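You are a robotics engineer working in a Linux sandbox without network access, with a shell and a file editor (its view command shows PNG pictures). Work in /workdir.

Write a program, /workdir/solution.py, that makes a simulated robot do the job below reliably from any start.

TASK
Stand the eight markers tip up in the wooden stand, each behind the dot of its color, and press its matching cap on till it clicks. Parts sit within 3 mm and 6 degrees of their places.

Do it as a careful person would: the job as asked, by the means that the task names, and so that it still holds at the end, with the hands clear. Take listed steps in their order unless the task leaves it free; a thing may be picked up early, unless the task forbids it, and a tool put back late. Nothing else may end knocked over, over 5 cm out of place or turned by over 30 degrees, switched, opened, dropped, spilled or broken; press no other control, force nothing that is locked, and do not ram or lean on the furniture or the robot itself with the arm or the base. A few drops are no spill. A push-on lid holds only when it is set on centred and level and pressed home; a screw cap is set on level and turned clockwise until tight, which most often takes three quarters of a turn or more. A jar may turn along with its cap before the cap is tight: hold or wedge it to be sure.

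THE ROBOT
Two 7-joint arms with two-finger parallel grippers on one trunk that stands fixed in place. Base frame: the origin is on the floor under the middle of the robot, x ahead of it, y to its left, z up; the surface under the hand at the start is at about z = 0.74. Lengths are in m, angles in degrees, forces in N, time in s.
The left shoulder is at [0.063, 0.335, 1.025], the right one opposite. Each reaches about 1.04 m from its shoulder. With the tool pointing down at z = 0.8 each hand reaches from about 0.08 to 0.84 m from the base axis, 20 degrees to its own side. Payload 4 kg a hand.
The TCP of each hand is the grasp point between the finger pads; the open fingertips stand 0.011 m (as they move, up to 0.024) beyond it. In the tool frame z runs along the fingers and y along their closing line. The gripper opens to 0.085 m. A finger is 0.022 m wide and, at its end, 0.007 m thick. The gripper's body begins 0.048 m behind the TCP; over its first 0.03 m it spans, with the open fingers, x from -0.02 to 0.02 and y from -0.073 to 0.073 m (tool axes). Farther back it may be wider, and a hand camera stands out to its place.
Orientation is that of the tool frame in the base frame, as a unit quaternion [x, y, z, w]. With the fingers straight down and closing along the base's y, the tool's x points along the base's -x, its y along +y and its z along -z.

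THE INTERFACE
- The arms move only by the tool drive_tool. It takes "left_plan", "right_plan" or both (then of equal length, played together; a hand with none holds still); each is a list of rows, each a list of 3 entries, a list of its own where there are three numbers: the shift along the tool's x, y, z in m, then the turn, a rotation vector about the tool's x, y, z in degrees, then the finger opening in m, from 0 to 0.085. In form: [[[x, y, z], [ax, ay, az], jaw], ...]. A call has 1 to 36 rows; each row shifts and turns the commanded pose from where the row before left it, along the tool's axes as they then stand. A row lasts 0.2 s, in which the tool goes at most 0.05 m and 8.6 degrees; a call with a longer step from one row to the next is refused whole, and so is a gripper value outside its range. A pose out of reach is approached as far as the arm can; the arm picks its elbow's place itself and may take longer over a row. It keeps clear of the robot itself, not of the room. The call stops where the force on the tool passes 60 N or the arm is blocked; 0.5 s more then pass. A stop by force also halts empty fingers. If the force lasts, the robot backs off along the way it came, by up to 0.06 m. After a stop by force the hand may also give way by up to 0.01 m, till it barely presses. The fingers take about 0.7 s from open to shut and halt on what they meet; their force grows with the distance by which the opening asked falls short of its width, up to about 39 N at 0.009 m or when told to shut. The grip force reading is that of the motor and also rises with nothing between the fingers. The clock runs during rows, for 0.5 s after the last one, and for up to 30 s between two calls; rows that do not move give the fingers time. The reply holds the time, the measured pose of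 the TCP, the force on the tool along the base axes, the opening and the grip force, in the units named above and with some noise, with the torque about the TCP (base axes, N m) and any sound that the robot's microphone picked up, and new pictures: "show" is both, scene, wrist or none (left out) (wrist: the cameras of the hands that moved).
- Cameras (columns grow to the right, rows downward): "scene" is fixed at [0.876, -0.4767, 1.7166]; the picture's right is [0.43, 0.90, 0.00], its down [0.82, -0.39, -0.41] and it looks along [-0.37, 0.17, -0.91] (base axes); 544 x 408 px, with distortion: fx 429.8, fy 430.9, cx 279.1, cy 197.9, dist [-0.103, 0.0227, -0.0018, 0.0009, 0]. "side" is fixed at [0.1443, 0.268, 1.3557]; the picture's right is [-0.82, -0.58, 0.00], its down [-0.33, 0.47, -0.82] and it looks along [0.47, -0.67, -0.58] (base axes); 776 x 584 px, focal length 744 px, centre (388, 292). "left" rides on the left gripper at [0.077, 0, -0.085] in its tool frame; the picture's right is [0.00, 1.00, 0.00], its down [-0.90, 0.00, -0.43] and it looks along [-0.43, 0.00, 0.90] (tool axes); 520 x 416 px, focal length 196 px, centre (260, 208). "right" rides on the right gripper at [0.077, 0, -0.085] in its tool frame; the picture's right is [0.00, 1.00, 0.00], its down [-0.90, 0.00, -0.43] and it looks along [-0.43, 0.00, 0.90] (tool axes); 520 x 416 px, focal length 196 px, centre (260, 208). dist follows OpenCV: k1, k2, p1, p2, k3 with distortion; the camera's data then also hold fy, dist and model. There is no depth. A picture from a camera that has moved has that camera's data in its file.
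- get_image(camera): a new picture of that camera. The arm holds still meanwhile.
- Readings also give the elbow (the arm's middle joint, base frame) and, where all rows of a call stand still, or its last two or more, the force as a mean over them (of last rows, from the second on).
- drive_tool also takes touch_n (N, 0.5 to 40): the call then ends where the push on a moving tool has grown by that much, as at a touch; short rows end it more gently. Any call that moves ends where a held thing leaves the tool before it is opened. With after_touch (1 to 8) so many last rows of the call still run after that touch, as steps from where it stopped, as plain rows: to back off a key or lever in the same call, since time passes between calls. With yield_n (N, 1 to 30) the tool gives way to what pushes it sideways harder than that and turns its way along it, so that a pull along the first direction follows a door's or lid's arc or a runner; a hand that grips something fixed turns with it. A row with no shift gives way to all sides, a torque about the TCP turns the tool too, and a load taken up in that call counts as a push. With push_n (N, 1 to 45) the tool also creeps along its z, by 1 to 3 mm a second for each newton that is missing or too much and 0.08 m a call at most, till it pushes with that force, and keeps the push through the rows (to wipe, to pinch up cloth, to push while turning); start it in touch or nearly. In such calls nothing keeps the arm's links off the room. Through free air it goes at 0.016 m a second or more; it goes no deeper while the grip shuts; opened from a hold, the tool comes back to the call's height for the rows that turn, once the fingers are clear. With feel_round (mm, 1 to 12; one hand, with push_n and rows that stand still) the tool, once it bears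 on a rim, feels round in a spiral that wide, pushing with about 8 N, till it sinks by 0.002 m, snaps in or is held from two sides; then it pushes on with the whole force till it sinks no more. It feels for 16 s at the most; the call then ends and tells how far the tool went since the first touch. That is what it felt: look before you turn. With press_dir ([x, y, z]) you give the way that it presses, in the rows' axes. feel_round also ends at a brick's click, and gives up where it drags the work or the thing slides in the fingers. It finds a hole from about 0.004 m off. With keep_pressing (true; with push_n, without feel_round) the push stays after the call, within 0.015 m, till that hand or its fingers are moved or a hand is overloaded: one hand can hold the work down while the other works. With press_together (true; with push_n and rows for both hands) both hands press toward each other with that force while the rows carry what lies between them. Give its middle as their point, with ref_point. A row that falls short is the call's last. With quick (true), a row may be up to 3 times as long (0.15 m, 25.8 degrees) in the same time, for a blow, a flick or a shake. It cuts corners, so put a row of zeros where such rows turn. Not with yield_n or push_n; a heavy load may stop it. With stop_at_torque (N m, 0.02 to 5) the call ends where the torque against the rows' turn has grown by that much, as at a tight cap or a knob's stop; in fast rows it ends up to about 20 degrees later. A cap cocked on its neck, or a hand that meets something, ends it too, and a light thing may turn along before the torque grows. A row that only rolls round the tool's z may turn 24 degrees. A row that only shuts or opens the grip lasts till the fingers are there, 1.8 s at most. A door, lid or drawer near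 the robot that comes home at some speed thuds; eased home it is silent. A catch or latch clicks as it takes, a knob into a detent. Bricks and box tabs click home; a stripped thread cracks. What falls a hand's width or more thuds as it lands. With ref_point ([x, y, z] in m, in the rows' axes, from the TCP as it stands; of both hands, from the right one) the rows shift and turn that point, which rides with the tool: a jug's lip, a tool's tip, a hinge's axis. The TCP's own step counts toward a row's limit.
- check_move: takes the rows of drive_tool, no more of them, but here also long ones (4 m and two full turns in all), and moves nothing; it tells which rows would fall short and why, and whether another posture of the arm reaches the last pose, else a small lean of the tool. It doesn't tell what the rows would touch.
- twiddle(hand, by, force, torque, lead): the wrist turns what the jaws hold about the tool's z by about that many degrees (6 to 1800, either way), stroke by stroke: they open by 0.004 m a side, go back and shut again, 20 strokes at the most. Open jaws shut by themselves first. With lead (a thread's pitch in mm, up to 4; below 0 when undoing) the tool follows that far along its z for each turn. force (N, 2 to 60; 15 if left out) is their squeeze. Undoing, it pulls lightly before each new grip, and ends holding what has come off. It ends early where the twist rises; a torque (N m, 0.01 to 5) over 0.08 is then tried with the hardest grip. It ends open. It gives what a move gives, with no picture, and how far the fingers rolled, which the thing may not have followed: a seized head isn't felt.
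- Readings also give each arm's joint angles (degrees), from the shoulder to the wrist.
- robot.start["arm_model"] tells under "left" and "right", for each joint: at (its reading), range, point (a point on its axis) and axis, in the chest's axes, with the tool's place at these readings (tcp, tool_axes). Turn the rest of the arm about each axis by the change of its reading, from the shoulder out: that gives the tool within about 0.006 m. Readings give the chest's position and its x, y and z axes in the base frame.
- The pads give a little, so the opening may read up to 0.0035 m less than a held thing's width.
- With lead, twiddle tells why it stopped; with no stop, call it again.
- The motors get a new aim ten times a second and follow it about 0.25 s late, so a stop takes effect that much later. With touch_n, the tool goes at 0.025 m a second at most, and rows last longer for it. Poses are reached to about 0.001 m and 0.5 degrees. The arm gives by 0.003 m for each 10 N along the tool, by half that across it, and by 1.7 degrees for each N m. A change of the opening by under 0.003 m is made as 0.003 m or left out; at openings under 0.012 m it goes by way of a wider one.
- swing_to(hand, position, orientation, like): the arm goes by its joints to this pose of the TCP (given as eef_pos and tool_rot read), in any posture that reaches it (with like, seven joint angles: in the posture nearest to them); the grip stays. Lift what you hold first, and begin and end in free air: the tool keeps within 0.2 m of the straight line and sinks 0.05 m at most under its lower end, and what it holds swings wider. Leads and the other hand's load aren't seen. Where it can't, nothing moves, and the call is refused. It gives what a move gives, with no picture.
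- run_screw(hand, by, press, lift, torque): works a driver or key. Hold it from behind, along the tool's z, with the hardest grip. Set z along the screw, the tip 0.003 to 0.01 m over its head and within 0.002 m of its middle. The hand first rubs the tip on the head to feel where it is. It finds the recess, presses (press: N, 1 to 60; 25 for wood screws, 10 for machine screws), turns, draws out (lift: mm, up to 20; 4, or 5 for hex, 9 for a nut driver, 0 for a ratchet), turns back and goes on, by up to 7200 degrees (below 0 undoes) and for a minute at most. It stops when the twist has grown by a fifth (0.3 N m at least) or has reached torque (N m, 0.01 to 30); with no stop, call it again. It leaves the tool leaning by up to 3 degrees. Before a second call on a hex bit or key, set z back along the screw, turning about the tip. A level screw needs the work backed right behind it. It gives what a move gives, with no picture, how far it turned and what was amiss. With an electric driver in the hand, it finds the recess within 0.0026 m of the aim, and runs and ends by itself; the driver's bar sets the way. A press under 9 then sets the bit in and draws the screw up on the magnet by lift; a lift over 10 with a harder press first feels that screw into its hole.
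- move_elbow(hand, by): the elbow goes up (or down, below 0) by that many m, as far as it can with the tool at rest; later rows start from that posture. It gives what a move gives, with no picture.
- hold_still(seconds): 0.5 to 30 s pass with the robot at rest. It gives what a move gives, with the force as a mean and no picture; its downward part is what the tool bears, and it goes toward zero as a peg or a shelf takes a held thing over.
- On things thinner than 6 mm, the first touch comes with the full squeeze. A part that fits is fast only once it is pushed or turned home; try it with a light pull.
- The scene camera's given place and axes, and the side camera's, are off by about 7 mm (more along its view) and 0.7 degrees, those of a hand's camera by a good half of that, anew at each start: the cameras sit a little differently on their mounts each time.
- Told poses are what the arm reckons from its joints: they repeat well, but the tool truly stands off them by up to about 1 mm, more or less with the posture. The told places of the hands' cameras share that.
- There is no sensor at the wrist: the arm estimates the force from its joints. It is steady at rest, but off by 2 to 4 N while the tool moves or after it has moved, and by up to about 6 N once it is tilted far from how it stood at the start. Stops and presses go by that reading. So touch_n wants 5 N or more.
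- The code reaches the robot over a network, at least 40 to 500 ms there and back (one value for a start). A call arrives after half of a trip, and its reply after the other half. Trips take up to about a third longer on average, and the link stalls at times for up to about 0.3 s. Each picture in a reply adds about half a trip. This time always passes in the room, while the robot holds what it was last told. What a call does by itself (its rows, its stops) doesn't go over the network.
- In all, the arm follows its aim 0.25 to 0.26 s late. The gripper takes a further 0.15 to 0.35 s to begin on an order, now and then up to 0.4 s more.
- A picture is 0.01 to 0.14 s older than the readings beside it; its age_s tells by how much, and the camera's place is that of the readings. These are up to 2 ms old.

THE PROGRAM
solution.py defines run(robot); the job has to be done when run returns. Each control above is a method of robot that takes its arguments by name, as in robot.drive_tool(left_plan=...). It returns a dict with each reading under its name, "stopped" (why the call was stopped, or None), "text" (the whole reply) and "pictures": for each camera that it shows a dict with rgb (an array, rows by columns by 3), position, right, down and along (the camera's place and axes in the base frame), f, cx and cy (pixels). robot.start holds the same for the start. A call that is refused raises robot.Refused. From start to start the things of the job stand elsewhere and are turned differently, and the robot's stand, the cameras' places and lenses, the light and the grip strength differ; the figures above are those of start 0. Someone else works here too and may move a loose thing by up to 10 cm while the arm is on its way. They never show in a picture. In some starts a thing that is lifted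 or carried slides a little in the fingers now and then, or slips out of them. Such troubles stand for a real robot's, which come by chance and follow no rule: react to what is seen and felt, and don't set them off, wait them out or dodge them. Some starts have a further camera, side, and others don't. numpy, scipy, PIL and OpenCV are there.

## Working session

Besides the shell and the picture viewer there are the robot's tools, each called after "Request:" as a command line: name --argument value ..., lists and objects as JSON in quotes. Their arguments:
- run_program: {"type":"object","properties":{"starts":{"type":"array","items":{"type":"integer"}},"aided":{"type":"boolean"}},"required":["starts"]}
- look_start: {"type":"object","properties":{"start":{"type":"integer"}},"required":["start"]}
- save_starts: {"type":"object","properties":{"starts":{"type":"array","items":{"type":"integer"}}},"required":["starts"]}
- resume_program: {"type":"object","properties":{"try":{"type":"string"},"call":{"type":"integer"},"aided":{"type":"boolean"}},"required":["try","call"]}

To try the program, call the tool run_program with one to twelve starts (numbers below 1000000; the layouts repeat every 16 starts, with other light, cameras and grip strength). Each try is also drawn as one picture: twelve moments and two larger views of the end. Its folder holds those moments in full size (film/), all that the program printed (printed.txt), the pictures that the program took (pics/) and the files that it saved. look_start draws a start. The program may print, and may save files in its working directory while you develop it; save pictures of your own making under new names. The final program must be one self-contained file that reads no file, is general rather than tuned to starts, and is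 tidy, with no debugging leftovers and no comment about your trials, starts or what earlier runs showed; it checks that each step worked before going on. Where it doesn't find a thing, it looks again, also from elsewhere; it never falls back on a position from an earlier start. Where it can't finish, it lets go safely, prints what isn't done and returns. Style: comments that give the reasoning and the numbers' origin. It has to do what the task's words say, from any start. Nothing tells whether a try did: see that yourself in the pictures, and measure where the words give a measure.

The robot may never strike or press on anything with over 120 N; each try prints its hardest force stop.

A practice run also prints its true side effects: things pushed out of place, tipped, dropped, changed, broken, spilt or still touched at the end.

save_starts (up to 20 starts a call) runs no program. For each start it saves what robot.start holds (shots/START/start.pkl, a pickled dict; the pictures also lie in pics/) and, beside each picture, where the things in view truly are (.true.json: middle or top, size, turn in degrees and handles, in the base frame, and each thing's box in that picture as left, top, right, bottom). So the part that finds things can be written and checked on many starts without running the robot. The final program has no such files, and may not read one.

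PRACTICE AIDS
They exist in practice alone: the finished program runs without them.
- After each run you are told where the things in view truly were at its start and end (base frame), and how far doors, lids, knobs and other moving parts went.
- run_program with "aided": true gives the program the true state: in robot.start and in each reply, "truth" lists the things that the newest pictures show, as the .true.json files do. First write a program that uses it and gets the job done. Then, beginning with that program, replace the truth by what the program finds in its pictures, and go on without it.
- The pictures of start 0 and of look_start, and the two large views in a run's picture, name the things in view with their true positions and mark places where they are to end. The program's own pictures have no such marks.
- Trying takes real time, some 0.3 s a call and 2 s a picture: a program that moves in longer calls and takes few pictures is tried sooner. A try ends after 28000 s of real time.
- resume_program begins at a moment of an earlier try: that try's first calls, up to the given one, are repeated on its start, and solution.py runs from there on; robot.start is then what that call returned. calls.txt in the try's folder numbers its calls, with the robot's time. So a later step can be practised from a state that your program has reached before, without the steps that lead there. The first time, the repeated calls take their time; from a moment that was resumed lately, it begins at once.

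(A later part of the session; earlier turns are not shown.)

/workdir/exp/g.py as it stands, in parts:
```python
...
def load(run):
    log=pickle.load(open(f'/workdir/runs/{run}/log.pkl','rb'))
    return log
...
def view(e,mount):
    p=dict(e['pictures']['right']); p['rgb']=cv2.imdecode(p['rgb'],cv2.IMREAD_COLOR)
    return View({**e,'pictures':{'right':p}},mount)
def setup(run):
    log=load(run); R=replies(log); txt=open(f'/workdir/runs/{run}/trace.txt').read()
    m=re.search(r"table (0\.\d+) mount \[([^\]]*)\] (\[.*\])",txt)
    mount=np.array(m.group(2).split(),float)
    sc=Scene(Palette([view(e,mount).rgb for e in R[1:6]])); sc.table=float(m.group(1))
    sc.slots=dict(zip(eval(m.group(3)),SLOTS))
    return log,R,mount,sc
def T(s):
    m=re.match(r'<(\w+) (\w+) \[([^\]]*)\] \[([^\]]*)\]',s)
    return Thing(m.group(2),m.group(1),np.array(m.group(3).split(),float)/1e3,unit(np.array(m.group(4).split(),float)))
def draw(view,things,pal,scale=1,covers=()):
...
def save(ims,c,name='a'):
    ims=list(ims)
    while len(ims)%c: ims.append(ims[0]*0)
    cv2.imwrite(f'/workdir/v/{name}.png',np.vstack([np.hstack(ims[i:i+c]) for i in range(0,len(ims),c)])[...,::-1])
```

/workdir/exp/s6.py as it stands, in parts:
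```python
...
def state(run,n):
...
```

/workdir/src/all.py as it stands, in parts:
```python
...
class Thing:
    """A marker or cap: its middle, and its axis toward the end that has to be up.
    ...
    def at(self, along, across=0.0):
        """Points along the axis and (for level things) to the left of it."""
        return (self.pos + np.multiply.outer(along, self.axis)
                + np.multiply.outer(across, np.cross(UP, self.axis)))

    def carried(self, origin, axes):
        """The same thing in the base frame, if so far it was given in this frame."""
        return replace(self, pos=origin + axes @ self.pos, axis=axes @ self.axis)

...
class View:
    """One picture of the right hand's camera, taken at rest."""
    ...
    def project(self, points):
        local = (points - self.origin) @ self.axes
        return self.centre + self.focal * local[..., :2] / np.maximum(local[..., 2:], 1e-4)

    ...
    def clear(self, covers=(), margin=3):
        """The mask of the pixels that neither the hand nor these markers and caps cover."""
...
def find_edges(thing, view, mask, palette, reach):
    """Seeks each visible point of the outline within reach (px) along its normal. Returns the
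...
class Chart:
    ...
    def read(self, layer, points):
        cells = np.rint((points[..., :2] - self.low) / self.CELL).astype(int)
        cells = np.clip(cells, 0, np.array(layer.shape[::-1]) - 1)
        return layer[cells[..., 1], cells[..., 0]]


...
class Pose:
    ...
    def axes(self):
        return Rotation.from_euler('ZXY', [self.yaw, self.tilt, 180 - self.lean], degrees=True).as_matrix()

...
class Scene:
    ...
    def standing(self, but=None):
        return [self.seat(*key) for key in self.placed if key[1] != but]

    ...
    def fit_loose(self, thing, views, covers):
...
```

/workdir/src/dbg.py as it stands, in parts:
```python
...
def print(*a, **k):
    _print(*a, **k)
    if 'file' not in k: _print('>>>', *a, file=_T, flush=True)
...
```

```bash
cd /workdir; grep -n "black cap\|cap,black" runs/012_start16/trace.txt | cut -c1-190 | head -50
```

```text
28:   find -> <black cap [ 651.1 -421.6  759. ] [0. 0. 1.] q0.82>  [View1,View2,View3,View4][cap,black]
105:   boxed_in <black cap [ 651.1 -421.6  759. ] [0. 0. 1.] q0.82> -> False 
431:   is_seated [cap,black] [View83,View84] -> False <black cap [ 595.8 -505.6  863.1] [-0.006 -0.002  1.   ] q0.18>
600:take #592 [cap,black]
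604:   find -> None  [View115][cap,black]
605:>>> black cap: it is gone
607:search #596 [cap,black]
620:   is_seated [cap,black] [View116,View117] -> False <black cap [ 596.1 -505.6  863.2] [-0.007 -0.002  1.   ] q0.19>
629:   find -> <black cap [ 651.  -421.3  759. ] [0. 0. 1.] q0.82>  [View118,View119,View120,View121][cap,black]
631:take #610 [cap,black]
635:   find -> <black cap [704.3 106.6 749. ] [1.    0.022 0.   ] q0.78>  [View123][cap,black]
636:>>> black cap: it is not as it was
638:take #614 [cap,black]
641:   find -> None  [View124][cap,black]
642:>>> black cap: it is gone
651:   find -> <black cap [ 650.9 -421.8  759. ] [0. 0. 1.] q0.79>  [View125,View126,View127,View128][cap,black]
653:take #628 [cap,black]
657:   find -> <black cap [692.5 120.4 749. ] [-0.122  0.993  0.   ] q0.78>  [View130][cap,black]
658:>>> black cap: it is not as it was
660:take #632 [cap,black]
663:   find -> None  [View131][cap,black]
664:>>> black cap: it is gone
666:search #636 [cap,black]
679:   is_seated [cap,black] [View132,View133] -> False <black cap [ 595.9 -505.9  863. ] [-0.004 -0.001  1.   ] q0.17>
688:   find -> <black cap [ 650.7 -421.6  759. ] [0. 0. 1.] q0.81>  [View134,View135,View136,View137][cap,black]
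690:take #650 [cap,black]
694:   find -> <black cap [692.5 120.  749. ] [-0.112  0.994  0.   ] q0.74>  [View139][cap,black]
695:>>> black cap: it is not as it was
704:   find -> <black cap [ 650.9 -421.6  759. ] [0. 0. 1.] q0.80>  [View140,View141,View142,View143][cap,black]
706:take #664 [cap,black]
710:   find -> <black cap [ 650.8 -422.3  759. ] [0. 0. 1.] q0.64>  [View145][cap,black]
713:   find -> None  [View146][cap,black]
714:>>> black cap: it is gone
716:search #670 [cap,black]
729:   is_seated [cap,black] [View147,View148] -> False <black cap [ 596.  -505.7  862.9] [-0.004 -0.001  1.   ] q0.18>
738:   find -> <black cap [ 650.9 -421.5  759. ] [0. 0. 1.] q0.82>  [View149,View150,View151,View152][cap,black]
740:take #684 [cap,black]
744:   find -> <black cap [ 196.8 -454.5  759. ] [0. 0. 1.] q0.74>  [View154][cap,black]
746:>>> black cap: it is not as it was
748:take #688 [cap,black]
749:>>> black cap: no room for the hand
763:   is_seated [cap,black] [View155,View156] -> False <black cap [ 595.9 -505.9  863.2] [-0.005 -0.002  1.   ] q0.19>
765:take #692 [cap,black]
766:>>> black cap: no room for the hand
768:take #693 [cap,black]
769:>>> black cap: no room for the hand
771:take #694 [cap,black]
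772:>>> black cap: no room for the hand
781:   find -> <black cap [ 651.  -421.8  759. ] [0. 0. 1.] q0.78>  [View157,View158,View159,View160][cap,black]
783:take #705 [cap,black]
```

View /workdir/runs/012_start16/film.png

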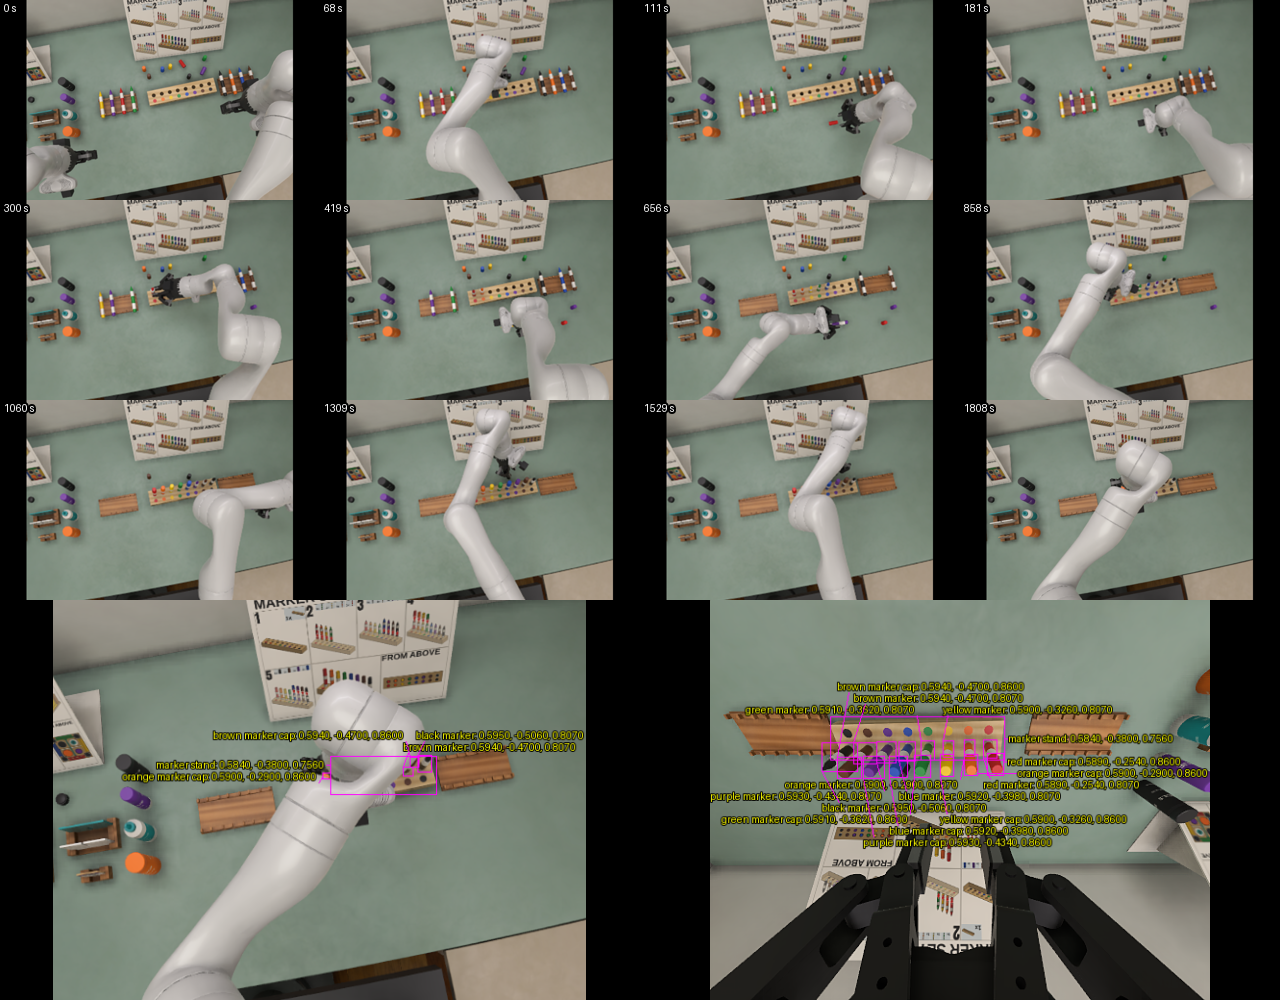

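```bash
cd /workdir && sed -n 600,604p runs/012_start16/trace.txt | cut -c1-200; sed -n 631,642p runs/012_start16/trace.txt | cut -c1-200; cat > exp/s7.py <<'E'
exec(open('/workdir/exp/s6.py').read().split("if __name__")[0])
ims=[]
cap=T('<black cap [ 650.9 -421.6  759. ] [0. 0. 1.] q0.82>')
for n in (115,123,145,146):
    sc,v,load_=state('012_start16',n)
    f=sc.fit_loose(cap,[v],sc.standing()); print(n,f.pos,f.quality)
    im=draw(v,[cap],sc.palette,1,sc.standing()); ims.append(im)
    c=v.project(cap.pos).astype(int)
    big=draw(v,[cap],sc.palette,8,sc.standing())[8*(c[1]-26):8*(c[1]+26),8*c[0]-260:8*c[0]+260]; ims.append(big)
    P,nn,off,su=find_edges(cap,v,v.clear(sc.standing()),sc.palette,2); print(off.round(1),su.round(2))
    print((v.rgb*sc.palette.gain)[c[1]-8:c[1]+9:2,c[0]].astype(int).tolist())
save(ims,2)
E
python3 exp/s7.py
```

```text
take #592 [cap,black]
   choose -> G(150,10,10) 
   go P([ 653.2 -422.8  837.8] [150.  10.   0.]) -> None J[8, 64, 53, 54, -46, 89, 3] t1140.7
   find_stand -> <wood stand [ 584.8 -380.1  772.2] [1.    0.024 0.   ] q0.99>  [View115]
   find -> None  [View115][cap,black]
take #610 [cap,black]
   choose -> G(150,10,10) 
   go P([ 653.2 -422.5  917.2] [150.  10.   0.]) -> None J[7, 60, 57, 46, -46, 100, 0] t1183.7
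   find_stand -> <wood stand [ 585.2 -380.   772.5] [1.    0.025 0.   ] q0.98>  [View123]
   find -> <black cap [704.3 106.6 749. ] [1.    0.022 0.   ] q0.78>  [View123][cap,black]
>>> black cap: it is not as it was
recover #613
take #614 [cap,black]
   choose -> G(181,-20,0) 
   go P([700.5 106.5 918. ] [181.3 -20.    0. ]) -> None J[50, 67, 57, 29, -43, 77, -25] t1192.2
   find -> None  [View124][cap,black]
>>> black cap: it is gone
115 [ 0.651 -0.422  0.759] 0.3611492819770792
[ 0.8 -0.2 -0.1 -0.6 -0.3 -0.4 -0.6 -0.5 -0.   0.1 -0.3 -0.6 -0.4 -0.8 -0.6 -0.8 -0.8 -0.5  0.2  0.2  0.6  0.4  0.3  0.3  0.3  0.   0.1 -0.8 -0.9 -2.  -2.2 -0.5  1.6  0.7 -0.5 -0.4 -0.6  1.9] [0.17 0.13 0.17 0.17 0.14 0.13 0.17 0.24 0.17 0.86 0.91 0.79 0.79 0.68 0.51 0.64 0.51 0.81 0.13 0.12 0.16 0.19 0.62 0.3  0.56 0.63 0.5  0.67 0.32 0.3  0.   0.17 0.94 0.88 0.85 0.78 0.13 0.15]
[[20, 24, 22], [23, 26, 25], [27, 30, 30], [27, 26, 26], [23, 26, 25], [32, 35, 33], [39, 39, 39], [65, 67, 69], [64, 64, 68]]
123 [ 0.651 -0.422  0.759] 0.41678972479185084
[-0.3 -0.3 -0.2 -0.8 -0.4 -0.5 -0.2  0.1 -2.   0.1 -0.1 -0.4 -0.3 -0.3 -0.4 -0.3 -0.1 -0.   0.3  0.3  0.9  0.3  0.2  0.2  0.3  0.3  0.2 -0.1 -0.   2.2 -1.9 -1.7 -1.1 -0.3  0.1 -1.8 -1.2 -1.8] [0.13 0.12 0.18 0.13 0.14 0.17 0.17 0.17 0.19 0.9  0.9  0.93 0.97 0.93 0.98 0.96 0.9  0.81 0.12 0.36 0.52 0.3  0.56 0.51 0.86 0.78 0.78 0.5  0.67 0.19 0.   0.12 0.12 0.17 0.13 0.13 0.17 0.19]
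[[15, 16, 15], [17, 21, 18], [20, 22, 19], [23, 26, 25], [32, 32, 33], [71, 74, 77], [76, 79, 81], [76, 76, 81], [82, 82, 85]]
145 [ 0.651 -0.422  0.759] 0.6445989765775296
[-0.4 -0.3 -0.2 -0.2 -0.2 -0.3 -0.4 -0.5 -0.5  0.5  0.4  0.4  0.4  0.4  0.4  0.3  0.3  0.3 -0.6 -0.9 -0.6 -0.   0.3  0.6  0.8  0.6  0.2  0.2  0.1  0.1 -0.3 -0.3 -0.7 -0.7 -0.7 -0.2 -0.4] [0.14 0.14 0.31 0.63 0.62 0.36 0.69 0.67 0.56 0.9  0.9  0.9  0.96 0.97 1.   0.97 1.   0.97 0.14 0.14 0.17 0.17 0.19 0.3  0.55 0.57 0.97 0.97 0.91 0.91 0.97 0.96 0.92 0.96 0.9  0.78 0.5 ]
[[64, 71, 68], [41, 45, 39], [40, 38, 39], [57, 56, 60], [68, 67, 72], [66, 68, 75], [68, 66, 71], [65, 67, 71], [64, 71, 71]]
146 [ 0.651 -0.422  0.759] 0.46767031187441804
[ 0.2  0.  -0.3 -0.5 -0.6 -0.7 -0.8 -0.8 -0.8 -0.1  0.1  0.1  0.2  0.1 -0.1 -0.1 -0.3 -0.7  0.1 -0.  -0.1 -0.  -0.2 -0.1 -0.3  0.4 -0.2 -0.2 -0.2 -0.2 -0.6 -0.8 -0.9 -0.8 -0.9 -1.  -0.9] [0.55 0.34 0.34 0.53 0.31 0.57 0.57 0.57 0.32 0.62 0.55 0.55 0.55 0.52 0.52 0.54 0.32 0.56 0.14 0.17 0.14 0.14 0.14 0.17 0.17 0.31 0.67 0.57 0.87 0.51 0.78 0.79 0.78 0.91 0.81 0.51 0.5 ]
[[25, 25, 20], [25, 25, 18], [30, 30, 25], [40, 42, 41], [43, 43, 46], [41, 42, 45], [48, 47, 50], [43, 45, 47], [48, 46, 50]]
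```

View /workdir/v/a.png

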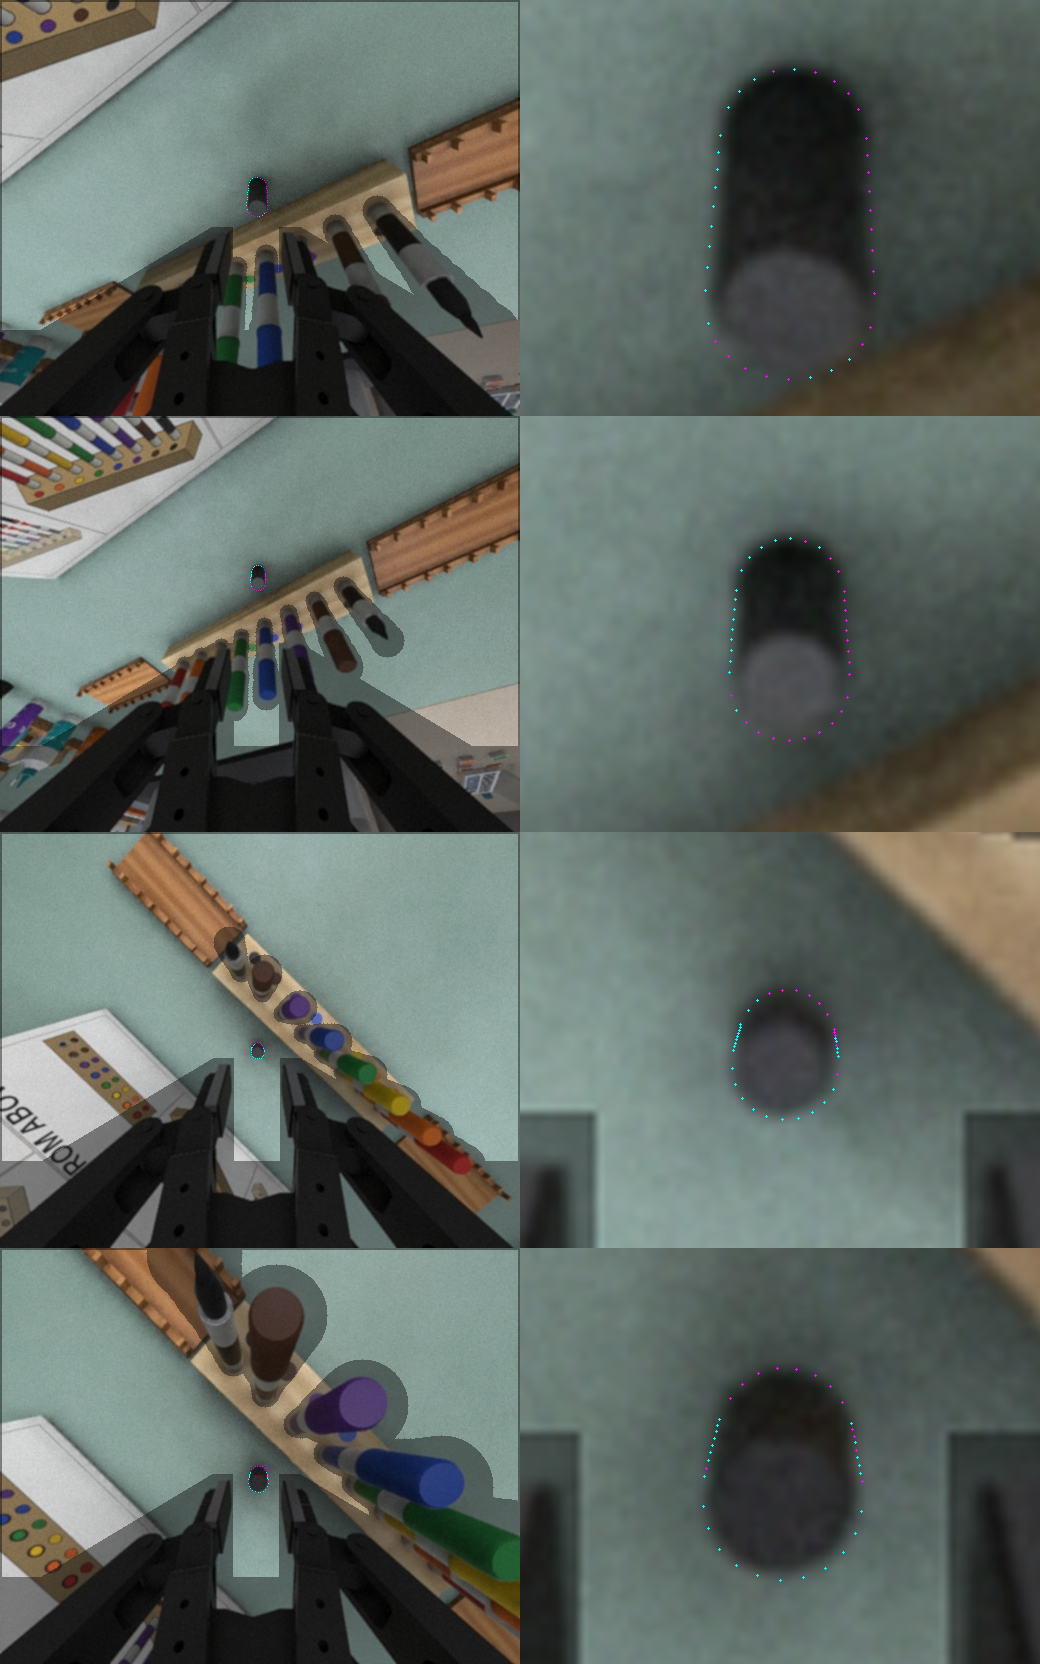

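```bash
cd /workdir && cat > exp/drift.py <<'E'
import re,sys,numpy as np
for run in sys.argv[1:]:
    print('==',run); prev=None; step=''
    L=open(f'runs/{run}/trace.txt').read().split('\n')
    for i,l in enumerate(L):
        if l.startswith('set_in_place'):
            j=i; ys=[]; fs=[]
            for m in L[i+1:]:
                if re.match(r'(take|set_in|inspect|press_with)',m): break
                a=re.match(r'\s+find_stand -> <wood stand \[([^\]]*)\]',m)
                if a: ys.append(np.array(a.group(1).split(),float)[:2])
                a=re.match(r'\s+#\d+ t\S+ (\[.*?\]) F (\[.*?\])',m)
                if a: fs.append(a.group(2))
                a=re.match(r'\s+lower_to P\(\[(.*?)\] \[(.*?)\]\) -> (\S+)',m)
                if a: fs.append('yaw %s gap %s'%(a.group(2).split()[0],a.group(3)))
            if 'marker' in l or len(ys)>1 and np.linalg.norm(ys[-1]-ys[-2])>.5: print(l.split()[-1],ys[-2],(ys[-1]-ys[-2]).round(1),*fs[:4])
E
python3 exp/drift.py 012_start16 012_start31 012_start28; grep -n -B22 -A3 "does not go in" runs/012_start21/trace.txt | grep -v find_stand | cut -c1-200
```

```text
== 012_start16
[marker,red] [ 585.6 -375.3] [ 0.2 -0.7] [-1.3, -0.3, 5.5] yaw 75. gap 0.0012
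[marker,orange] [ 585.5 -375.9] [ 0.1 -1. ] [-0.6, -0.3, 2.2] yaw 75. gap 0.0016
[marker,yellow] [ 585.4 -376.8] [ 0.2 -0.4] [0.2, -0.4, 2.7] yaw 75. gap 0.0014
[marker,green] [ 585.6 -377.3] [-0.2  0. ] [-0.2, 0.8, 3.6] yaw 60. gap 0.0018
[marker,blue] [ 585.6 -377.2] [-0.7 -0.5] [-0.6, 0.2, 3.2] yaw 60. gap 0.0015
[marker,purple] [ 584.9 -377.8] [-0.2 -0.1] [-1.2, 1.4, 2.9] yaw 60. gap 0.0016
[marker,brown] [ 584.5 -378.1] [-0.2 -1.1] [-1.9, 0.3, 1.2] yaw 60. gap 0.0016
[marker,black] [ 584.2 -379.6] [ 0.  -0.6] [-1.4, -0.3, 3.4] yaw 60. gap 0.0012
== 012_start31
[marker,red] [ 511.1 -358. ] [-0.2 -0.5] [2.0, -0.2, 2.5] yaw 75. gap 0.0013
[marker,orange] [ 511.  -358.5] [-0.2 -0.3] [1.2, 0.2, 1.1] yaw 75. gap 0.0011
[marker,yellow] [ 511. -359.] [ 0.1 -0.1] [1.4, -0.7, 2.0] yaw 75. gap 0.0012
[marker,green] [ 510.8 -358.9] [-0.2 -0.4] [0.8, 2.3, 1.5] yaw 75. gap 0.0011
[marker,blue] [ 510.7 -359.3] [-0.1 -0.4] [1.7, 1.1, 2.9] yaw 60. gap 0.0013
[marker,purple] [ 510.4 -359.7] [ 0.  -0.9] [0.4, 1.6, 2.2] yaw 60. gap 0.0012
[marker,brown] [ 510.4 -360.8] [0.1 0.3] [1.4, 0.6, 0.2] yaw 60. gap 0.0260 [0.2, 0.4, 5.4] yaw 60. gap 0.0026
[marker,black] [ 510.1 -361. ] [-0.3 -1.2] [0.1, -0.1, 3.3] yaw 60. gap 0.0011
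== 012_start28
[marker,red] [ 542.9 -357.6] [ 0.2 -0.7] [3.0, -1.1, 2.8] yaw 90. gap 0.0013
[marker,orange] [ 543.2 -358.2] [ 0.2 -0.1] [1.4, -0.1, 3.6] yaw 75. gap 0.0013
[marker,yellow] [ 543.2 -358.2] [ 0.1 -0.3] [1.1, 0.5, 3.1] yaw 75. gap 0.0011
[marker,green] [ 543.4 -358.3] [-0.3 -0.2] [0.0, 0.5, 4.8] yaw 75. gap 0.0012
[marker,blue] [ 543.3 -358.6] [ 0.1 -0.3] [0.3, -1.1, 5.2] yaw 60. gap 0.0008
[marker,purple] [ 543.4 -358.8] [ 0.3 -0.8] [-0.1, -0.6, 4.1] yaw 60. gap 0.0014
[marker,brown] [ 543.5 -359.7] [ 0.  -0.4] [0.5, 0.2, 6.2] yaw 60. gap 0.0012
[marker,black] [ 543.4 -360.2] [ 0.  -0.2] [0.9, 0.5, 5.7] yaw 60. gap 0.0013
459-   grip View92 <orange cap [ 0.4  0.2 21.9] [-0.056 -0.    -0.998] q0.75> -> <orange cap [ 0.5  0.1 21.6] [-0.06  -0.    -0.998] q0.64> 
461-      #445 t793.9 [0.6296, -0.2905, 0.8871] F [-1.2, -2.4, 2.5] w 0.0185 stopped in row 11 (right hand): the force on the tool changed by as much as was asked; the
462-   lower_to P([ 629.2 -290.2  879.4] [60.   3.4  0. ]) -> 0.0077 
463-   grip View93 <orange cap [ 0.5  0.1 21.6] [-0.06  -0.    -0.998] q0.64> -> <orange cap [ 0.8 -0.  20.8] [-0.081  0.    -0.997] q0.65> 
465-      #451 t801.1 [0.6296, -0.2898, 0.8891] F [-3.0, -2.9, 1.9] w 0.0185 stopped in row 9 (right hand): the force on the tool changed by as much as was asked; the 
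466-   lower_to P([ 629.9 -288.9  878.6] [60.   4.6  0. ]) -> 0.0105 
467-   grip View94 <orange cap [ 0.8 -0.  20.8] [-0.081  0.    -0.997] q0.65> -> <orange cap [ 0.9 -0.  20.2] [-0.088  0.    -0.996] q0.58> 
469-      #455 t806.6 [0.6285, -0.2925, 0.8875] F [-2.2, -2.0, 1.4] w 0.0185 stopped in row 9 (right hand): the force on the tool changed by as much as was asked; the 
470-   lower_to P([ 628.3 -291.5  878. ] [60.  5.  0.]) -> 0.0095 
471-   grip View95 <orange cap [ 0.9 -0.  20.2] [-0.088  0.    -0.996] q0.58> -> <orange cap [ 0.6 -0.2 20.3] [-0.076  0.    -0.997] q0.54> 
473-      #461 t813.9 [0.6282, -0.2906, 0.8877] F [-0.7, -3.2, 0.0] w 0.0185 stopped in row 10 (right hand): the force on the tool changed by as much as was asked; the
474-   lower_to P([ 627.9 -289.3  878.2] [60.   4.3  0. ]) -> 0.0095 
475-   grip View96 <orange cap [ 0.6 -0.2 20.3] [-0.076  0.    -0.997] q0.54> -> <orange cap [ 1.  -0.4 20.1] [-0.082  0.    -0.997] q0.62> 
477-      #467 t820.9 [0.6303, -0.2906, 0.8882] F [-2.6, -0.4, 0.8] w 0.0185 stopped in row 8 (right hand): the force on the tool changed by as much as was asked; the 
478-   lower_to P([ 630.5 -290.6  878.1] [60.   4.7  0. ]) -> 0.0101 
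479-   grip View97 <orange cap [ 1.  -0.4 20.1] [-0.082  0.    -0.997] q0.62> -> <orange cap [ 1.3 -0.3 19.7] [-0.089  0.    -0.996] q0.57> 
481:>>> orange cap: it does not go in
482-recover #469
483-set_in_place #470 [cap,orange]
484-   choose -> 60 
```

```bash
cd /workdir && sed -n 446,459p runs/012_start21/trace.txt | grep -v find_stand | cut -c1-200; sed -n 483,505p runs/012_start21/trace.txt | grep -v find_stand | cut -c1-200; cat > exp/gr.py <<'E'
import re,sys,glob,numpy as np
# per set_in_place: first prior, final estimate, gaps
for run in sorted(glob.glob('runs/01[12]_*')):
    L=open(f'{run}/trace.txt').read().split('\n'); out=[]
    for i,l in enumerate(L):
        if l.startswith('set_in_place') and sys.argv[1] in l:
            g=[];gaps=[]
            for m in L[i+1:]:
                if re.match(r'(take|set_in|inspect|press_with|>>>)',m): break
                a=re.match(r'\s+grip View\d+ <\w+ \w+ \[(.*?)\] \[(.*?)\] q\S+ -> (?:<\w+ \w+ \[(.*?)\] \[(.*?)\]|KEPT)',m)
                if a:
                    f=lambda p,x:np.r_[np.array(p.split(),float),np.degrees(np.arctan2(*(-np.array(x.split(),float))[[0,2]]))]
                    if not g: g.append(f(a.group(1),a.group(2)))
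                    if a.group(3) and not gaps: g.append(f(a.group(3),a.group(4)))
                a=re.match(r'\s+lower_to .* -> (\S+)',m)
                if a: gaps.append(round(float(a.group(1))*1e3))
            if g and gaps: d=g[-1]-g[0]; out.append('%s(%.1f %.1f %.0f°)%s'%(l.split(',')[1][:3],d[0],d[2],d[3],','.join(map(str,gaps))))
    print(run[5:],*out)
E
python3 exp/gr.py cap
```

```text
take #429 [cap,orange]
   choose -> G(75,0,10) 
   go P([ 702.7 -219.6  837.2] [75.  0.  0.]) -> None J[30, 67, 62, 53, -55, 84, -90] t774.4
   find -> <orange cap [ 702.5 -220.4  758.2] [0. 0. 1.] q0.90>  [View90][cap,orange]
   end_brightness -> 1.4673975 
      #436 t780.8 [0.7025, -0.2206, 0.7821] F [-0.4, -1.7, -0.2] w 0.0325 
   lower_to P([ 702.5 -220.4  782.2] [75.  0.  0.]) -> -0.0001 
set_in_place #438 [cap,orange]
   choose -> 60 
   go P([ 629.6 -289.6  943.1] [60.   0.3  0. ]) -> None J[34, 53, 70, 69, -49, 88, -92] t786.6
   grip View91 <orange cap [-0.2  0.  23.9] [-0.006  0.    -1.   ] q0.90> -> <orange cap [ 0.4  0.2 21.9] [-0.056 -0.    -0.998] q0.75> 
   go P([ 629.4 -290.3  918.2] [60.   3.2  0. ]) -> None J[34, 53, 68, 74, -52, 82, -89] t789.4
   grip View92 <orange cap [ 0.4  0.2 21.9] [-0.056 -0.    -0.998] q0.75> -> <orange cap [ 0.5  0.1 21.6] [-0.06  -0.    -0.998] q0.64> 
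set_in_place #470 [cap,orange]
   choose -> 60 
   go P([ 629.3 -289.7  916. ] [60.   5.1  0. ]) -> None J[32, 51, 63, 76, -50, 79, -90] t825.6
   grip View98 <orange cap [ 1.3 -0.3 19.7] [-0.089  0.    -0.996] q0.57> -> <orange cap [ 1.2 -0.3 19.1] [-0.092  0.    -0.996] q0.65> 
      #477 t831.3 [0.6295, -0.2905, 0.8883] F [-1.6, -0.6, 2.6] w 0.0185 stopped in row 8 (right hand): the force on the tool changed by as much as was asked; the 
   lower_to P([ 629.1 -289.8  877.1] [60.   5.3  0. ]) -> 0.0112 
   grip View99 <orange cap [ 1.2 -0.3 19.1] [-0.092  0.    -0.996] q0.65> -> <orange cap [ 1.6 -0.5 17.3] [-0.134  0.    -0.991] q0.61> 
      #482 t835.9 [0.6307, -0.2885, 0.9104] F [-2.4, -2.1, 9.2] w 0.0185 
      #483 t837.1 [0.6303, -0.2877, 0.9099] F [-1.3, -3.1, 1.6] w 0.0185 stopped in row 3 (right hand): the force on the tool changed by as much as was asked; the 
   lower_to P([ 629.9 -288.5  875.3] [60.   7.7  0. ]) -> 0.0346 
   grip View100 <orange cap [ 1.6 -0.5 17.3] [-0.134  0.    -0.991] q0.61> -> <orange cap [ 2.3 -0.3 20.4] [-0.055  0.    -0.998] q0.59> 
      #489 t844.5 [0.6304, -0.29, 0.8838] F [-1.0, -2.7, 7.5] w 0.0185 
   lower_to P([ 629.3 -289.5  878.1] [60.   3.1  0. ]) -> 0.0057 
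      #490 t845.5 [0.6309, -0.2897, 0.8836] F [-2.3, -3.6, 11.6] w 0.0185 
      #491 t846.5 [0.631, -0.2898, 0.8824] F [-2.7, -2.1, 15.5] w 0.0185  heard: snap
      #492 t847.3 [0.6308, -0.2898, 0.8825] F [-2.5, -1.4, 10.4] w 0.0185 
   is_seated [cap,orange] [View101] -> True <orange cap [ 630.1 -289.5  857.7] [-0.005  0.007  1.   ] q0.94>
take #495 [cap,yellow]
   choose -> G(75,0,10) 
011_start1 red(0.7 0.0 -1°)3 ora(0.7 0.2 -0°)2 yel(0.4 0.0 -0°)2 gre(0.5 0.2 -1°)3 blu(0.2 -0.1 -0°)2 pur(0.6 -0.1 0°)2 bro(-0.1 -0.1 -1°)2 bla(0.3 0.0 -0°)2
011_start2 red(-0.3 0.5 -1°)2 ora(0.2 0.5 -1°)2 yel(0.2 0.1 -0°)2 gre(0.3 0.1 -1°)2 blu(0.1 0.3 -1°)2 pur(-0.2 -0.2 -1°)3 bro(-0.1 0.4 -1°)2 bla(-0.2 0.3 -1°)2
011_start3 red(0.2 0.2 -0°)2 ora(0.2 0.0 -0°)2 yel(0.1 0.0 0°)3 gre(-0.4 -0.8 0°)1 blu(-0.2 0.1 -1°)2 pur(0.1 -0.1 -0°)2 bro(-0.1 0.4 -1°)2 bla(-0.2 0.2 -1°)2
011_start4 red(0.4 0.4 -1°)2 ora(-0.1 -0.1 -0°)2 yel(0.2 0.0 -0°)2 gre(-0.2 -0.1 -1°)2 blu(-0.6 0.0 -1°)2 pur(0.2 0.0 -1°)3 bro(0.3 0.1 -1°)2
011_start5 red(0.1 0.2 -0°)2 ora(0.1 -0.3 -0°)3 yel(0.2 -0.3 -0°)2 blu(0.1 0.2 -1°)2 pur(0.0 0.1 -1°)2 bla(0.6 -0.5 -0°)2 gre(0.2 -0.1 0°)2
011_start6 red(0.1 -0.2 -0°)2 ora(0.3 0.2 0°)3 yel(-0.3 -0.1 -1°)2 gre(0.1 -0.2 0°)2 blu(0.0 0.2 -1°)2 pur(0.0 0.1 -1°)2 bro(-0.2 0.0 -1°)2 bla(-0.2 -0.2 -0°)2
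011_start7 red(0.4 0.2 -1°)2 ora(0.0 0.2 -1°)2 yel(0.5 -0.1 -0°)2 gre(0.6 0.3 -1°)2 blu(0.7 0.4 -1°)2 pur(-0.1 0.5 -1°)2 bro(0.0 0.5 -0°)2 bla(0.2 0.2 -1°)2
011_start8 bla(-0.5 -0.8 0°)2 bro(0.5 0.1 -0°)2 pur(0.1 0.2 -1°)2 blu(-0.3 -0.1 -1°)2 gre(0.2 0.0 -1°)2 yel(0.4 0.2 0°)2 ora(0.3 0.0 -0°)2 red(0.2 0.1 -1°)2
012_start16 red(0.1 0.7 -1°)2 ora(0.2 0.7 -1°)2 yel(0.6 0.8 -1°)2 gre(-0.2 0.2 -1°)2 blu(0.1 0.5 -1°)2 pur(-0.3 0.0 -1°)2 bro(-0.3 0.7 -1°)2
012_start20 red(0.1 0.0 -0°)2 ora(0.0 -1.0 2°)4 yel(0.3 0.0 -1°)3 gre(0.3 0.3 -1°)2 blu(0.4 0.5 -1°)2 pur(0.1 0.2 -1°)2 bro(-0.1 0.2 -1°)2 bla(-0.2 0.2 -1°)2
012_start21 red(-0.2 0.3 -0°)2 ora(0.7 -2.3 3°)8,10,10,10,10 ora(-0.1 -0.6 0°)11,35,6 yel(0.4 -0.1 -0°)3 gre(0.0 0.0 -0°)3 blu(0.0 -0.1 -0°)3 pur(0.4 0.1 -1°)3 bro(0.0 0.7 0°)2 bla(0.3 0.4 -1°)2
012_start25 red(0.2 0.2 -0°)2 ora(0.4 -1.8 2°)5 yel(0.9 -0.1 1°)3 gre(0.0 0.3 -0°)2 blu(0.1 0.0 -1°)3 pur(0.1 0.0 -0°)2 bro(0.0 0.3 0°)2 bla(-0.1 -0.1 -1°)2
012_start26 red(0.2 0.5 -1°)2 ora(0.3 0.5 -1°)2 yel(0.4 0.4 -1°)2 gre(0.0 0.7 -2°)2 blu(-0.2 0.5 -2°)2 pur(-0.4 0.2 -2°)2 bro(-0.5 0.6 -1°)2 bla(-0.5 0.3 -2°)2
012_start27 red(0.3 0.5 -1°)3 ora(0.8 0.1 0°)2 yel(0.4 -0.1 0°)2 gre(0.3 0.2 -1°)3 blu(0.3 -0.1 0°)2 pur(0.0 0.0 -0°)3 bro(0.0 0.1 -0°)2 bla(0.5 0.1 -0°)3
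012_start28 red(-0.7 -1.0 0°)1 ora(0.1 0.1 -0°)2 yel(0.1 0.3 -1°)2 gre(0.0 0.0 -0°)3 blu(0.0 0.3 -1°)2 pur(0.0 0.2 -1°)3 bro(0.1 0.3 -1°)2 bla(-0.2 0.2 -1°)2
012_start29 red(0.1 -0.2 -0°)3 ora(0.1 -0.1 -0°)2 yel(0.1 -0.1 -0°)2 gre(0.0 -0.3 -0°)2 blu(0.5 -0.1 0°)3 pur(0.4 0.3 -0°)3 bro(0.1 -0.2 0°)2 bla(0.2 0.2 -0°)2
012_start30 bla(-0.2 0.2 -1°)2 bro(0.2 0.2 -0°)2 pur(0.2 0.4 -1°)2 blu(-0.1 0.3 -1°)2 gre(-0.3 0.2 -1°)2 yel(0.0 0.2 -1°)2 ora(0.0 0.2 -1°)2 red(0.6 0.8 -1°)2
012_start31 red(-0.2 -0.1 -1°)3 ora(0.4 0.3 -0°)2 yel(0.2 0.3 -0°)3 gre(0.5 0.3 -1°)3 blu(-0.2 0.1 -1°)2 pur(0.2 0.3 -0°)2 bro(-0.3 -0.1 -1°)2 bla(0.1 0.2 -1°)2
```

```bash
cd /workdir && python3 exp/gr.py marker | cut -c1-260; cat > exp/s8.py <<'E'
exec(open('/workdir/exp/g.py').read())
ims=[]
for run,ns in (('012_start21',(91,92,96,99)),):
    log,R,mount,sc=setup(run)
    for n in ns:
        v=view(R[n],mount); cap=T('<orange cap [-0.2  0.  23.9] [-0.006  0.    -1.   ] q0.90>').carried(*v.tool)
        c=v.project(cap.pos).astype(int)
        ims.append(draw(v,[cap],sc.palette,6)[6*(c[1]-45):6*(c[1]+45),6*c[0]-180:6*c[0]+180])
        print((v.rgb*sc.palette.gain)[c[1]-30:c[1]+30:4,c[0]].astype(int).tolist())
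save(ims,4)
E
python3 exp/s8.py
```

```text
011_start1 red(0.1 -0.8 -2°)1 ora(0.6 -0.6 -2°)2 yel(0.8 -0.2 -2°)1 gre(1.1 -0.6 -2°)1 blu(0.4 0.0 -2°)1 pur(0.4 0.1 -2°)1 bro(0.6 -0.6 -2°)1 bla(0.5 -0.6 -2°)1
011_start2 red(0.5 -0.6 -2°)1 ora(0.1 -0.6 -1°)1 yel(0.5 -0.8 -2°)1 gre(0.8 -0.3 -3°)1 blu(0.5 -0.8 -3°)1 pur(0.7 -1.1 -2°)2 bro(0.2 -0.5 -2°)1 bla(0.6 -0.1 -1°)1
011_start3 red(0.5 -0.8 -2°)2 ora(0.5 -0.7 -2°)1 yel(0.6 -0.6 -2°)1 gre(0.1 -0.6 -2°)1 blu(1.7 1.2 -2°)1 pur(1.0 -0.8 -2°)1 bro(0.2 -0.4 -2°)1 bla(0.7 -0.2 -2°)1
011_start4 red(0.8 -1.1 -2°)2 ora(0.5 -1.1 -2°)2 yel(0.7 -0.8 -2°)1 gre(0.5 -0.8 -2°)1 blu(0.5 -1.0 -3°)1 pur(0.3 -0.6 -2°)1 bro(0.6 -0.7 -2°)1 bla(0.1 -0.3 -2°)1
011_start5 red(0.4 -0.3 -2°)1 ora(0.5 -0.8 -2°)2 yel(0.5 -0.5 -2°)1 gre(0.7 -1.0 -2°)1 blu(0.4 -0.5 -2°)1 pur(0.6 -0.7 -2°)1 bla(0.2 -0.2 -2°)1
011_start6 red(0.0 -0.6 -1°)2 ora(0.7 -0.7 -2°)1 yel(0.5 -0.5 -2°)1 gre(0.8 -0.7 -2°)1 blu(0.6 -0.3 -2°)1 pur(0.5 0.4 -3°)1 bro(1.3 -0.2 -2°)1 bla(1.2 -1.4 -3°)1
011_start7 red(0.0 -0.3 -2°)1 ora(0.3 -0.5 -2°)1 yel(0.3 -0.5 -2°)1 gre(0.4 -0.2 -2°)1 blu(0.1 -0.6 -2°)1 pur(0.2 -0.5 -2°)1 bro(0.2 -0.8 -2°)1 bla(0.3 -0.6 -1°)1
011_start8 bla(0.0 -0.3 -1°)1 bro(0.1 -0.5 -1°)1 pur(0.8 -1.2 -3°)2 blu(0.0 -0.1 -3°)2 gre(0.0 -0.2 -2°)1 yel(0.6 -0.4 -2°)1 ora(0.2 -1.0 -2°)1 red(0.7 -1.3 -3°)1
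012_start16 red(0.2 -0.1 -2°)1 ora(0.5 -0.8 -3°)2 yel(0.5 -0.5 -2°)1 gre(0.6 -0.8 -3°)2 blu(0.0 -0.5 -2°)2 pur(0.6 -0.8 -2°)2 bro(0.4 -0.7 -2°)2 bla(0.2 -0.2 -3°)1
012_start20 red(0.5 -0.7 -2°)2 ora(0.4 -0.8 -2°)1 yel(0.1 -0.7 -2°)2 gre(0.7 0.1 -2°)1 blu(0.4 -0.7 -3°)1 pur(0.7 -0.5 -3°)1 bro(0.9 0.2 -3°)1 bla(0.7 -0.5 -3°)1
012_start21 red(0.8 -0.7 -2°)1 ora(1.1 -0.6 -2°)1 yel(0.7 -0.9 -2°)1 gre(0.6 -1.2 -2°)1 blu(0.4 -1.0 -2°)1 pur(1.0 -0.4 -2°)1 bro(0.5 0.2 -3°)26,0 bla(0.4 -0.7 -2°)1
012_start25 red(0.5 -0.1 -2°)2 ora(0.8 -1.4 -3°)2 yel(0.6 -0.6 -2°)1 gre(0.8 -0.3 -2°)2 blu(0.0 -0.2 -2°)1 pur(0.3 -0.3 -2°)1 bro(0.7 0.6 -3°)26,1 bla(0.1 -0.3 -2°)1
012_start26 red(0.8 -0.5 -3°)1 ora(0.5 -0.2 -2°)1 yel(0.5 -0.7 -2°)2 gre(0.1 -0.2 -2°)2 blu(0.1 0.2 -2°)2 pur(0.1 0.3 -2°)1 bro(0.0 -0.5 -3°)1 bla(-0.1 -0.5 -2°)27,1
012_start27 red(0.4 -0.7 -2°)1 ora(1.1 -0.8 -2°)1 yel(0.6 -1.4 -2°)1 gre(1.0 -0.7 -2°)1 blu(1.2 -0.9 -3°)1 pur(0.9 -0.8 -2°)1 bro(1.5 -1.0 -3°)0 bla(1.2 -1.0 -2°)0
012_start28 red(0.4 -0.6 -2°)1 ora(0.6 -0.6 -2°)1 yel(0.8 -0.5 -2°)1 gre(0.0 -0.8 -2°)1 blu(0.1 -0.9 -2°)1 pur(0.6 -0.3 -2°)1 bro(0.3 -0.6 -2°)1 bla(0.1 -0.6 -2°)1
012_start29 red(0.0 -0.1 -2°)1 ora(0.2 -0.2 -2°)1 yel(0.6 -0.2 -2°)1 gre(0.2 -0.6 -2°)1 blu(0.2 0.0 -2°)1 pur(0.2 -0.3 -3°)2 bro(0.3 -0.1 -2°)1 bla(0.6 -0.8 -2°)1
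012_start30 bla(0.1 -0.4 -2°)1 bro(0.5 -1.5 -3°)2 pur(0.4 -0.5 -2°)1 blu(0.5 -0.4 -2°)1 gre(0.2 -0.5 -3°)1 yel(0.3 0.1 -2°)1 ora(0.3 -0.3 -2°)1 red(0.2 -0.7 -3°)1
012_start31 red(-0.1 -0.4 -2°)1 ora(0.5 -0.3 -2°)1 yel(0.6 -0.5 -2°)1 gre(0.0 0.1 -2°)1 blu(-0.1 -0.3 -2°)1 pur(0.4 -0.2 -2°)1 bro(0.4 0.4 -4°)26,3 bla(0.2 0.2 -2°)1
[[221, 201, 168], [193, 186, 165], [146, 72, 28], [141, 66, 20], [138, 68, 25], [131, 63, 22], [127, 60, 22], [117, 56, 18], [117, 54, 17], [116, 53, 16], [121, 55, 21], [140, 87, 75], [139, 87, 73], [146, 95, 81], [153, 98, 81]]
[[119, 52, 15], [124, 59, 24], [136, 64, 21], [137, 67, 24], [129, 60, 18], [124, 59, 21], [119, 57, 21], [113, 54, 20], [111, 52, 18], [109, 53, 19], [109, 51, 22], [140, 91, 76], [142, 94, 81], [148, 96, 80], [159, 104, 90]]
[[123, 51, 12], [121, 53, 18], [135, 64, 21], [132, 60, 19], [129, 60, 21], [125, 56, 17], [125, 62, 23], [116, 56, 21], [117, 58, 20], [118, 60, 23], [114, 55, 22], [152, 98, 84], [151, 100, 85], [161, 107, 92], [173, 115, 97]]
[[118, 55, 21], [118, 55, 18], [131, 63, 18], [130, 60, 17], [127, 59, 19], [121, 56, 17], [118, 56, 20], [113, 55, 21], [107, 49, 13], [114, 59, 24], [105, 51, 19], [145, 95, 83], [146, 98, 83], [153, 101, 85], [159, 104, 87]]
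```

View /workdir/v/a.png

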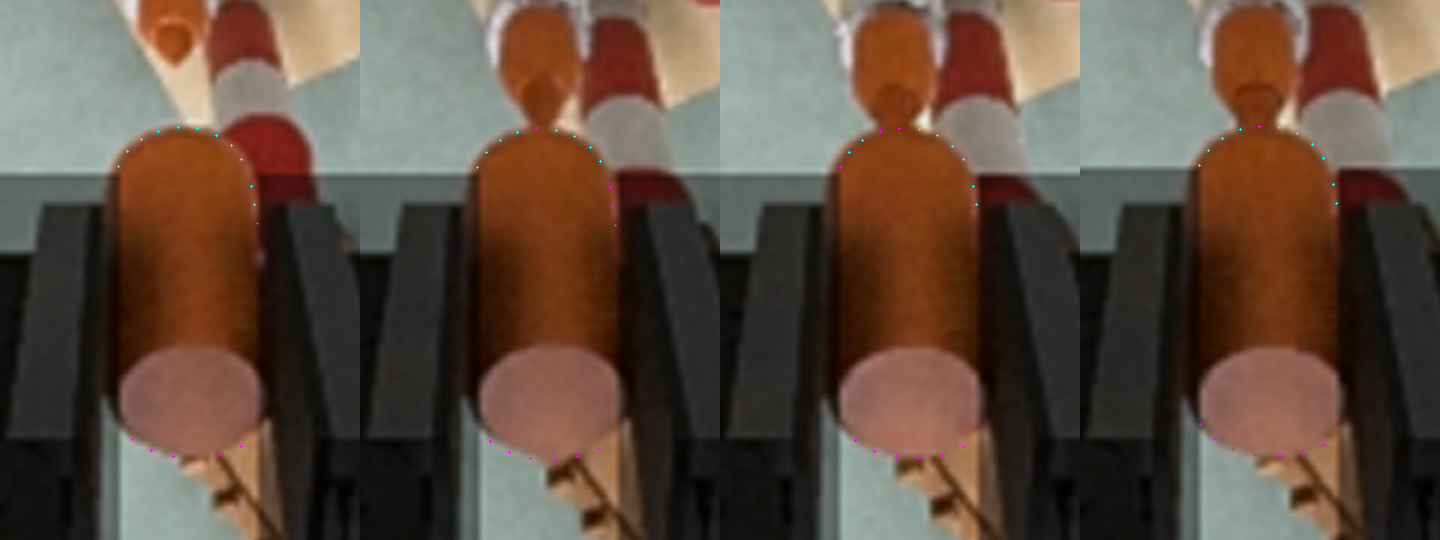

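```bash
cd /workdir && cat > exp/s9.py <<'E'
exec(open('/workdir/exp/g.py').read())
import glob
cases=[]
for run in sorted(glob.glob('runs/01[12]_*')):
    run=run[5:]; log,R,mount,sc=setup(run)
    L=open(f'runs/{run}/trace.txt').read().split('\n')
    for i,l in enumerate(L):
        if re.match(r'(set_in_place|put_down)',l) and L[i-1].startswith('   lower_to'):
            prior=None
            for m in L[i+1:]:
                if re.match(r'(take|set_in|inspect|press_with|>>>|   lower_to)',m): break
                a=re.match(r'\s+grip View(\d+) (<.*?>)',m)
                if a:
                    prior=prior or T(a.group(2)); v=view(R[int(a.group(1))],mount)
                    v.rgb=v.rgb.astype(np.uint8)
                    cases.append((run,l.split()[0],int(a.group(1)),prior.__dict__,v.__dict__))
pickle.dump(cases,open('exp/grips.pkl','wb')); print(len(cases))
E
python3 exp/s9.py; cat > exp/s10.py <<'E'
exec(open('/workdir/exp/g.py').read())
cases=pickle.load(open('exp/grips.pkl','rb')); pals={}
def V(d):
    v=View.__new__(View); v.__dict__.update(d); v.rgb=v.rgb.astype(np.float32); return v
acc=collections.defaultdict(list); ims=[]
for run,step,n,p,vd in cases:
    t=Thing(**p)
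    if t.kind!='marker' or step!='set_in_place': continue
    if run not in pals: pals[run]=setup(run)[3].palette
    v=V(vd); h=t.carried(*v.tool)
    P,nn,off,su=find_edges(h,v,v.clear(),pals[run],3)
    s=(P-h.pos)@h.axis*1e3; side=np.abs(nn[:,0])>.9
    mm=((P-v.origin)@v.axes[:,2])/v.focal*1e3
    for a,b,o,w,k,nx in zip(s,side,off,su,mm,nn[:,0]):
        if w>.5: acc[(round(a/4)*4 if b else round(a,1),'side' if b else 'end')].append(o*k)
    if len(ims)<4 and n%7==0:
        c=v.project(h.at(-.03)).astype(int); ims.append(draw(v,[h],pals[run],4)[4*(c[1]-70):4*(c[1]+70),4*c[0]-160:4*c[0]+160])
for k in sorted(acc): print(k,len(acc[k]),round(float(np.median(acc[k])),2),round(float(np.std(acc[k])),2))
save(ims,4)
E
python3 exp/s10.py
```

```text
755
(np.float64(-60.6), 'end') 2447 -0.8 0.44
(-56, 'side') 548 -0.07 0.43
(-52, 'side') 532 -0.09 0.43
(-48, 'side') 498 -0.06 0.41
(np.float64(-46.7), 'end') 1743 -0.14 0.32
(-44, 'side') 298 0.14 0.61
(-40, 'side') 321 0.12 0.62
(-36, 'side') 330 0.12 0.62
(-32, 'side') 321 0.16 0.64
(-28, 'side') 308 0.13 0.63
(-24, 'side') 272 0.25 0.64
(np.float64(-20.4), 'end') 1420 0.09 0.32
(np.float64(11.2), 'end') 150 0.02 0.36
(np.float64(34.4), 'end') 1602 -0.13 0.37
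(40, 'side') 58 0.34 0.27
(44, 'side') 2 0.57 0.02
```

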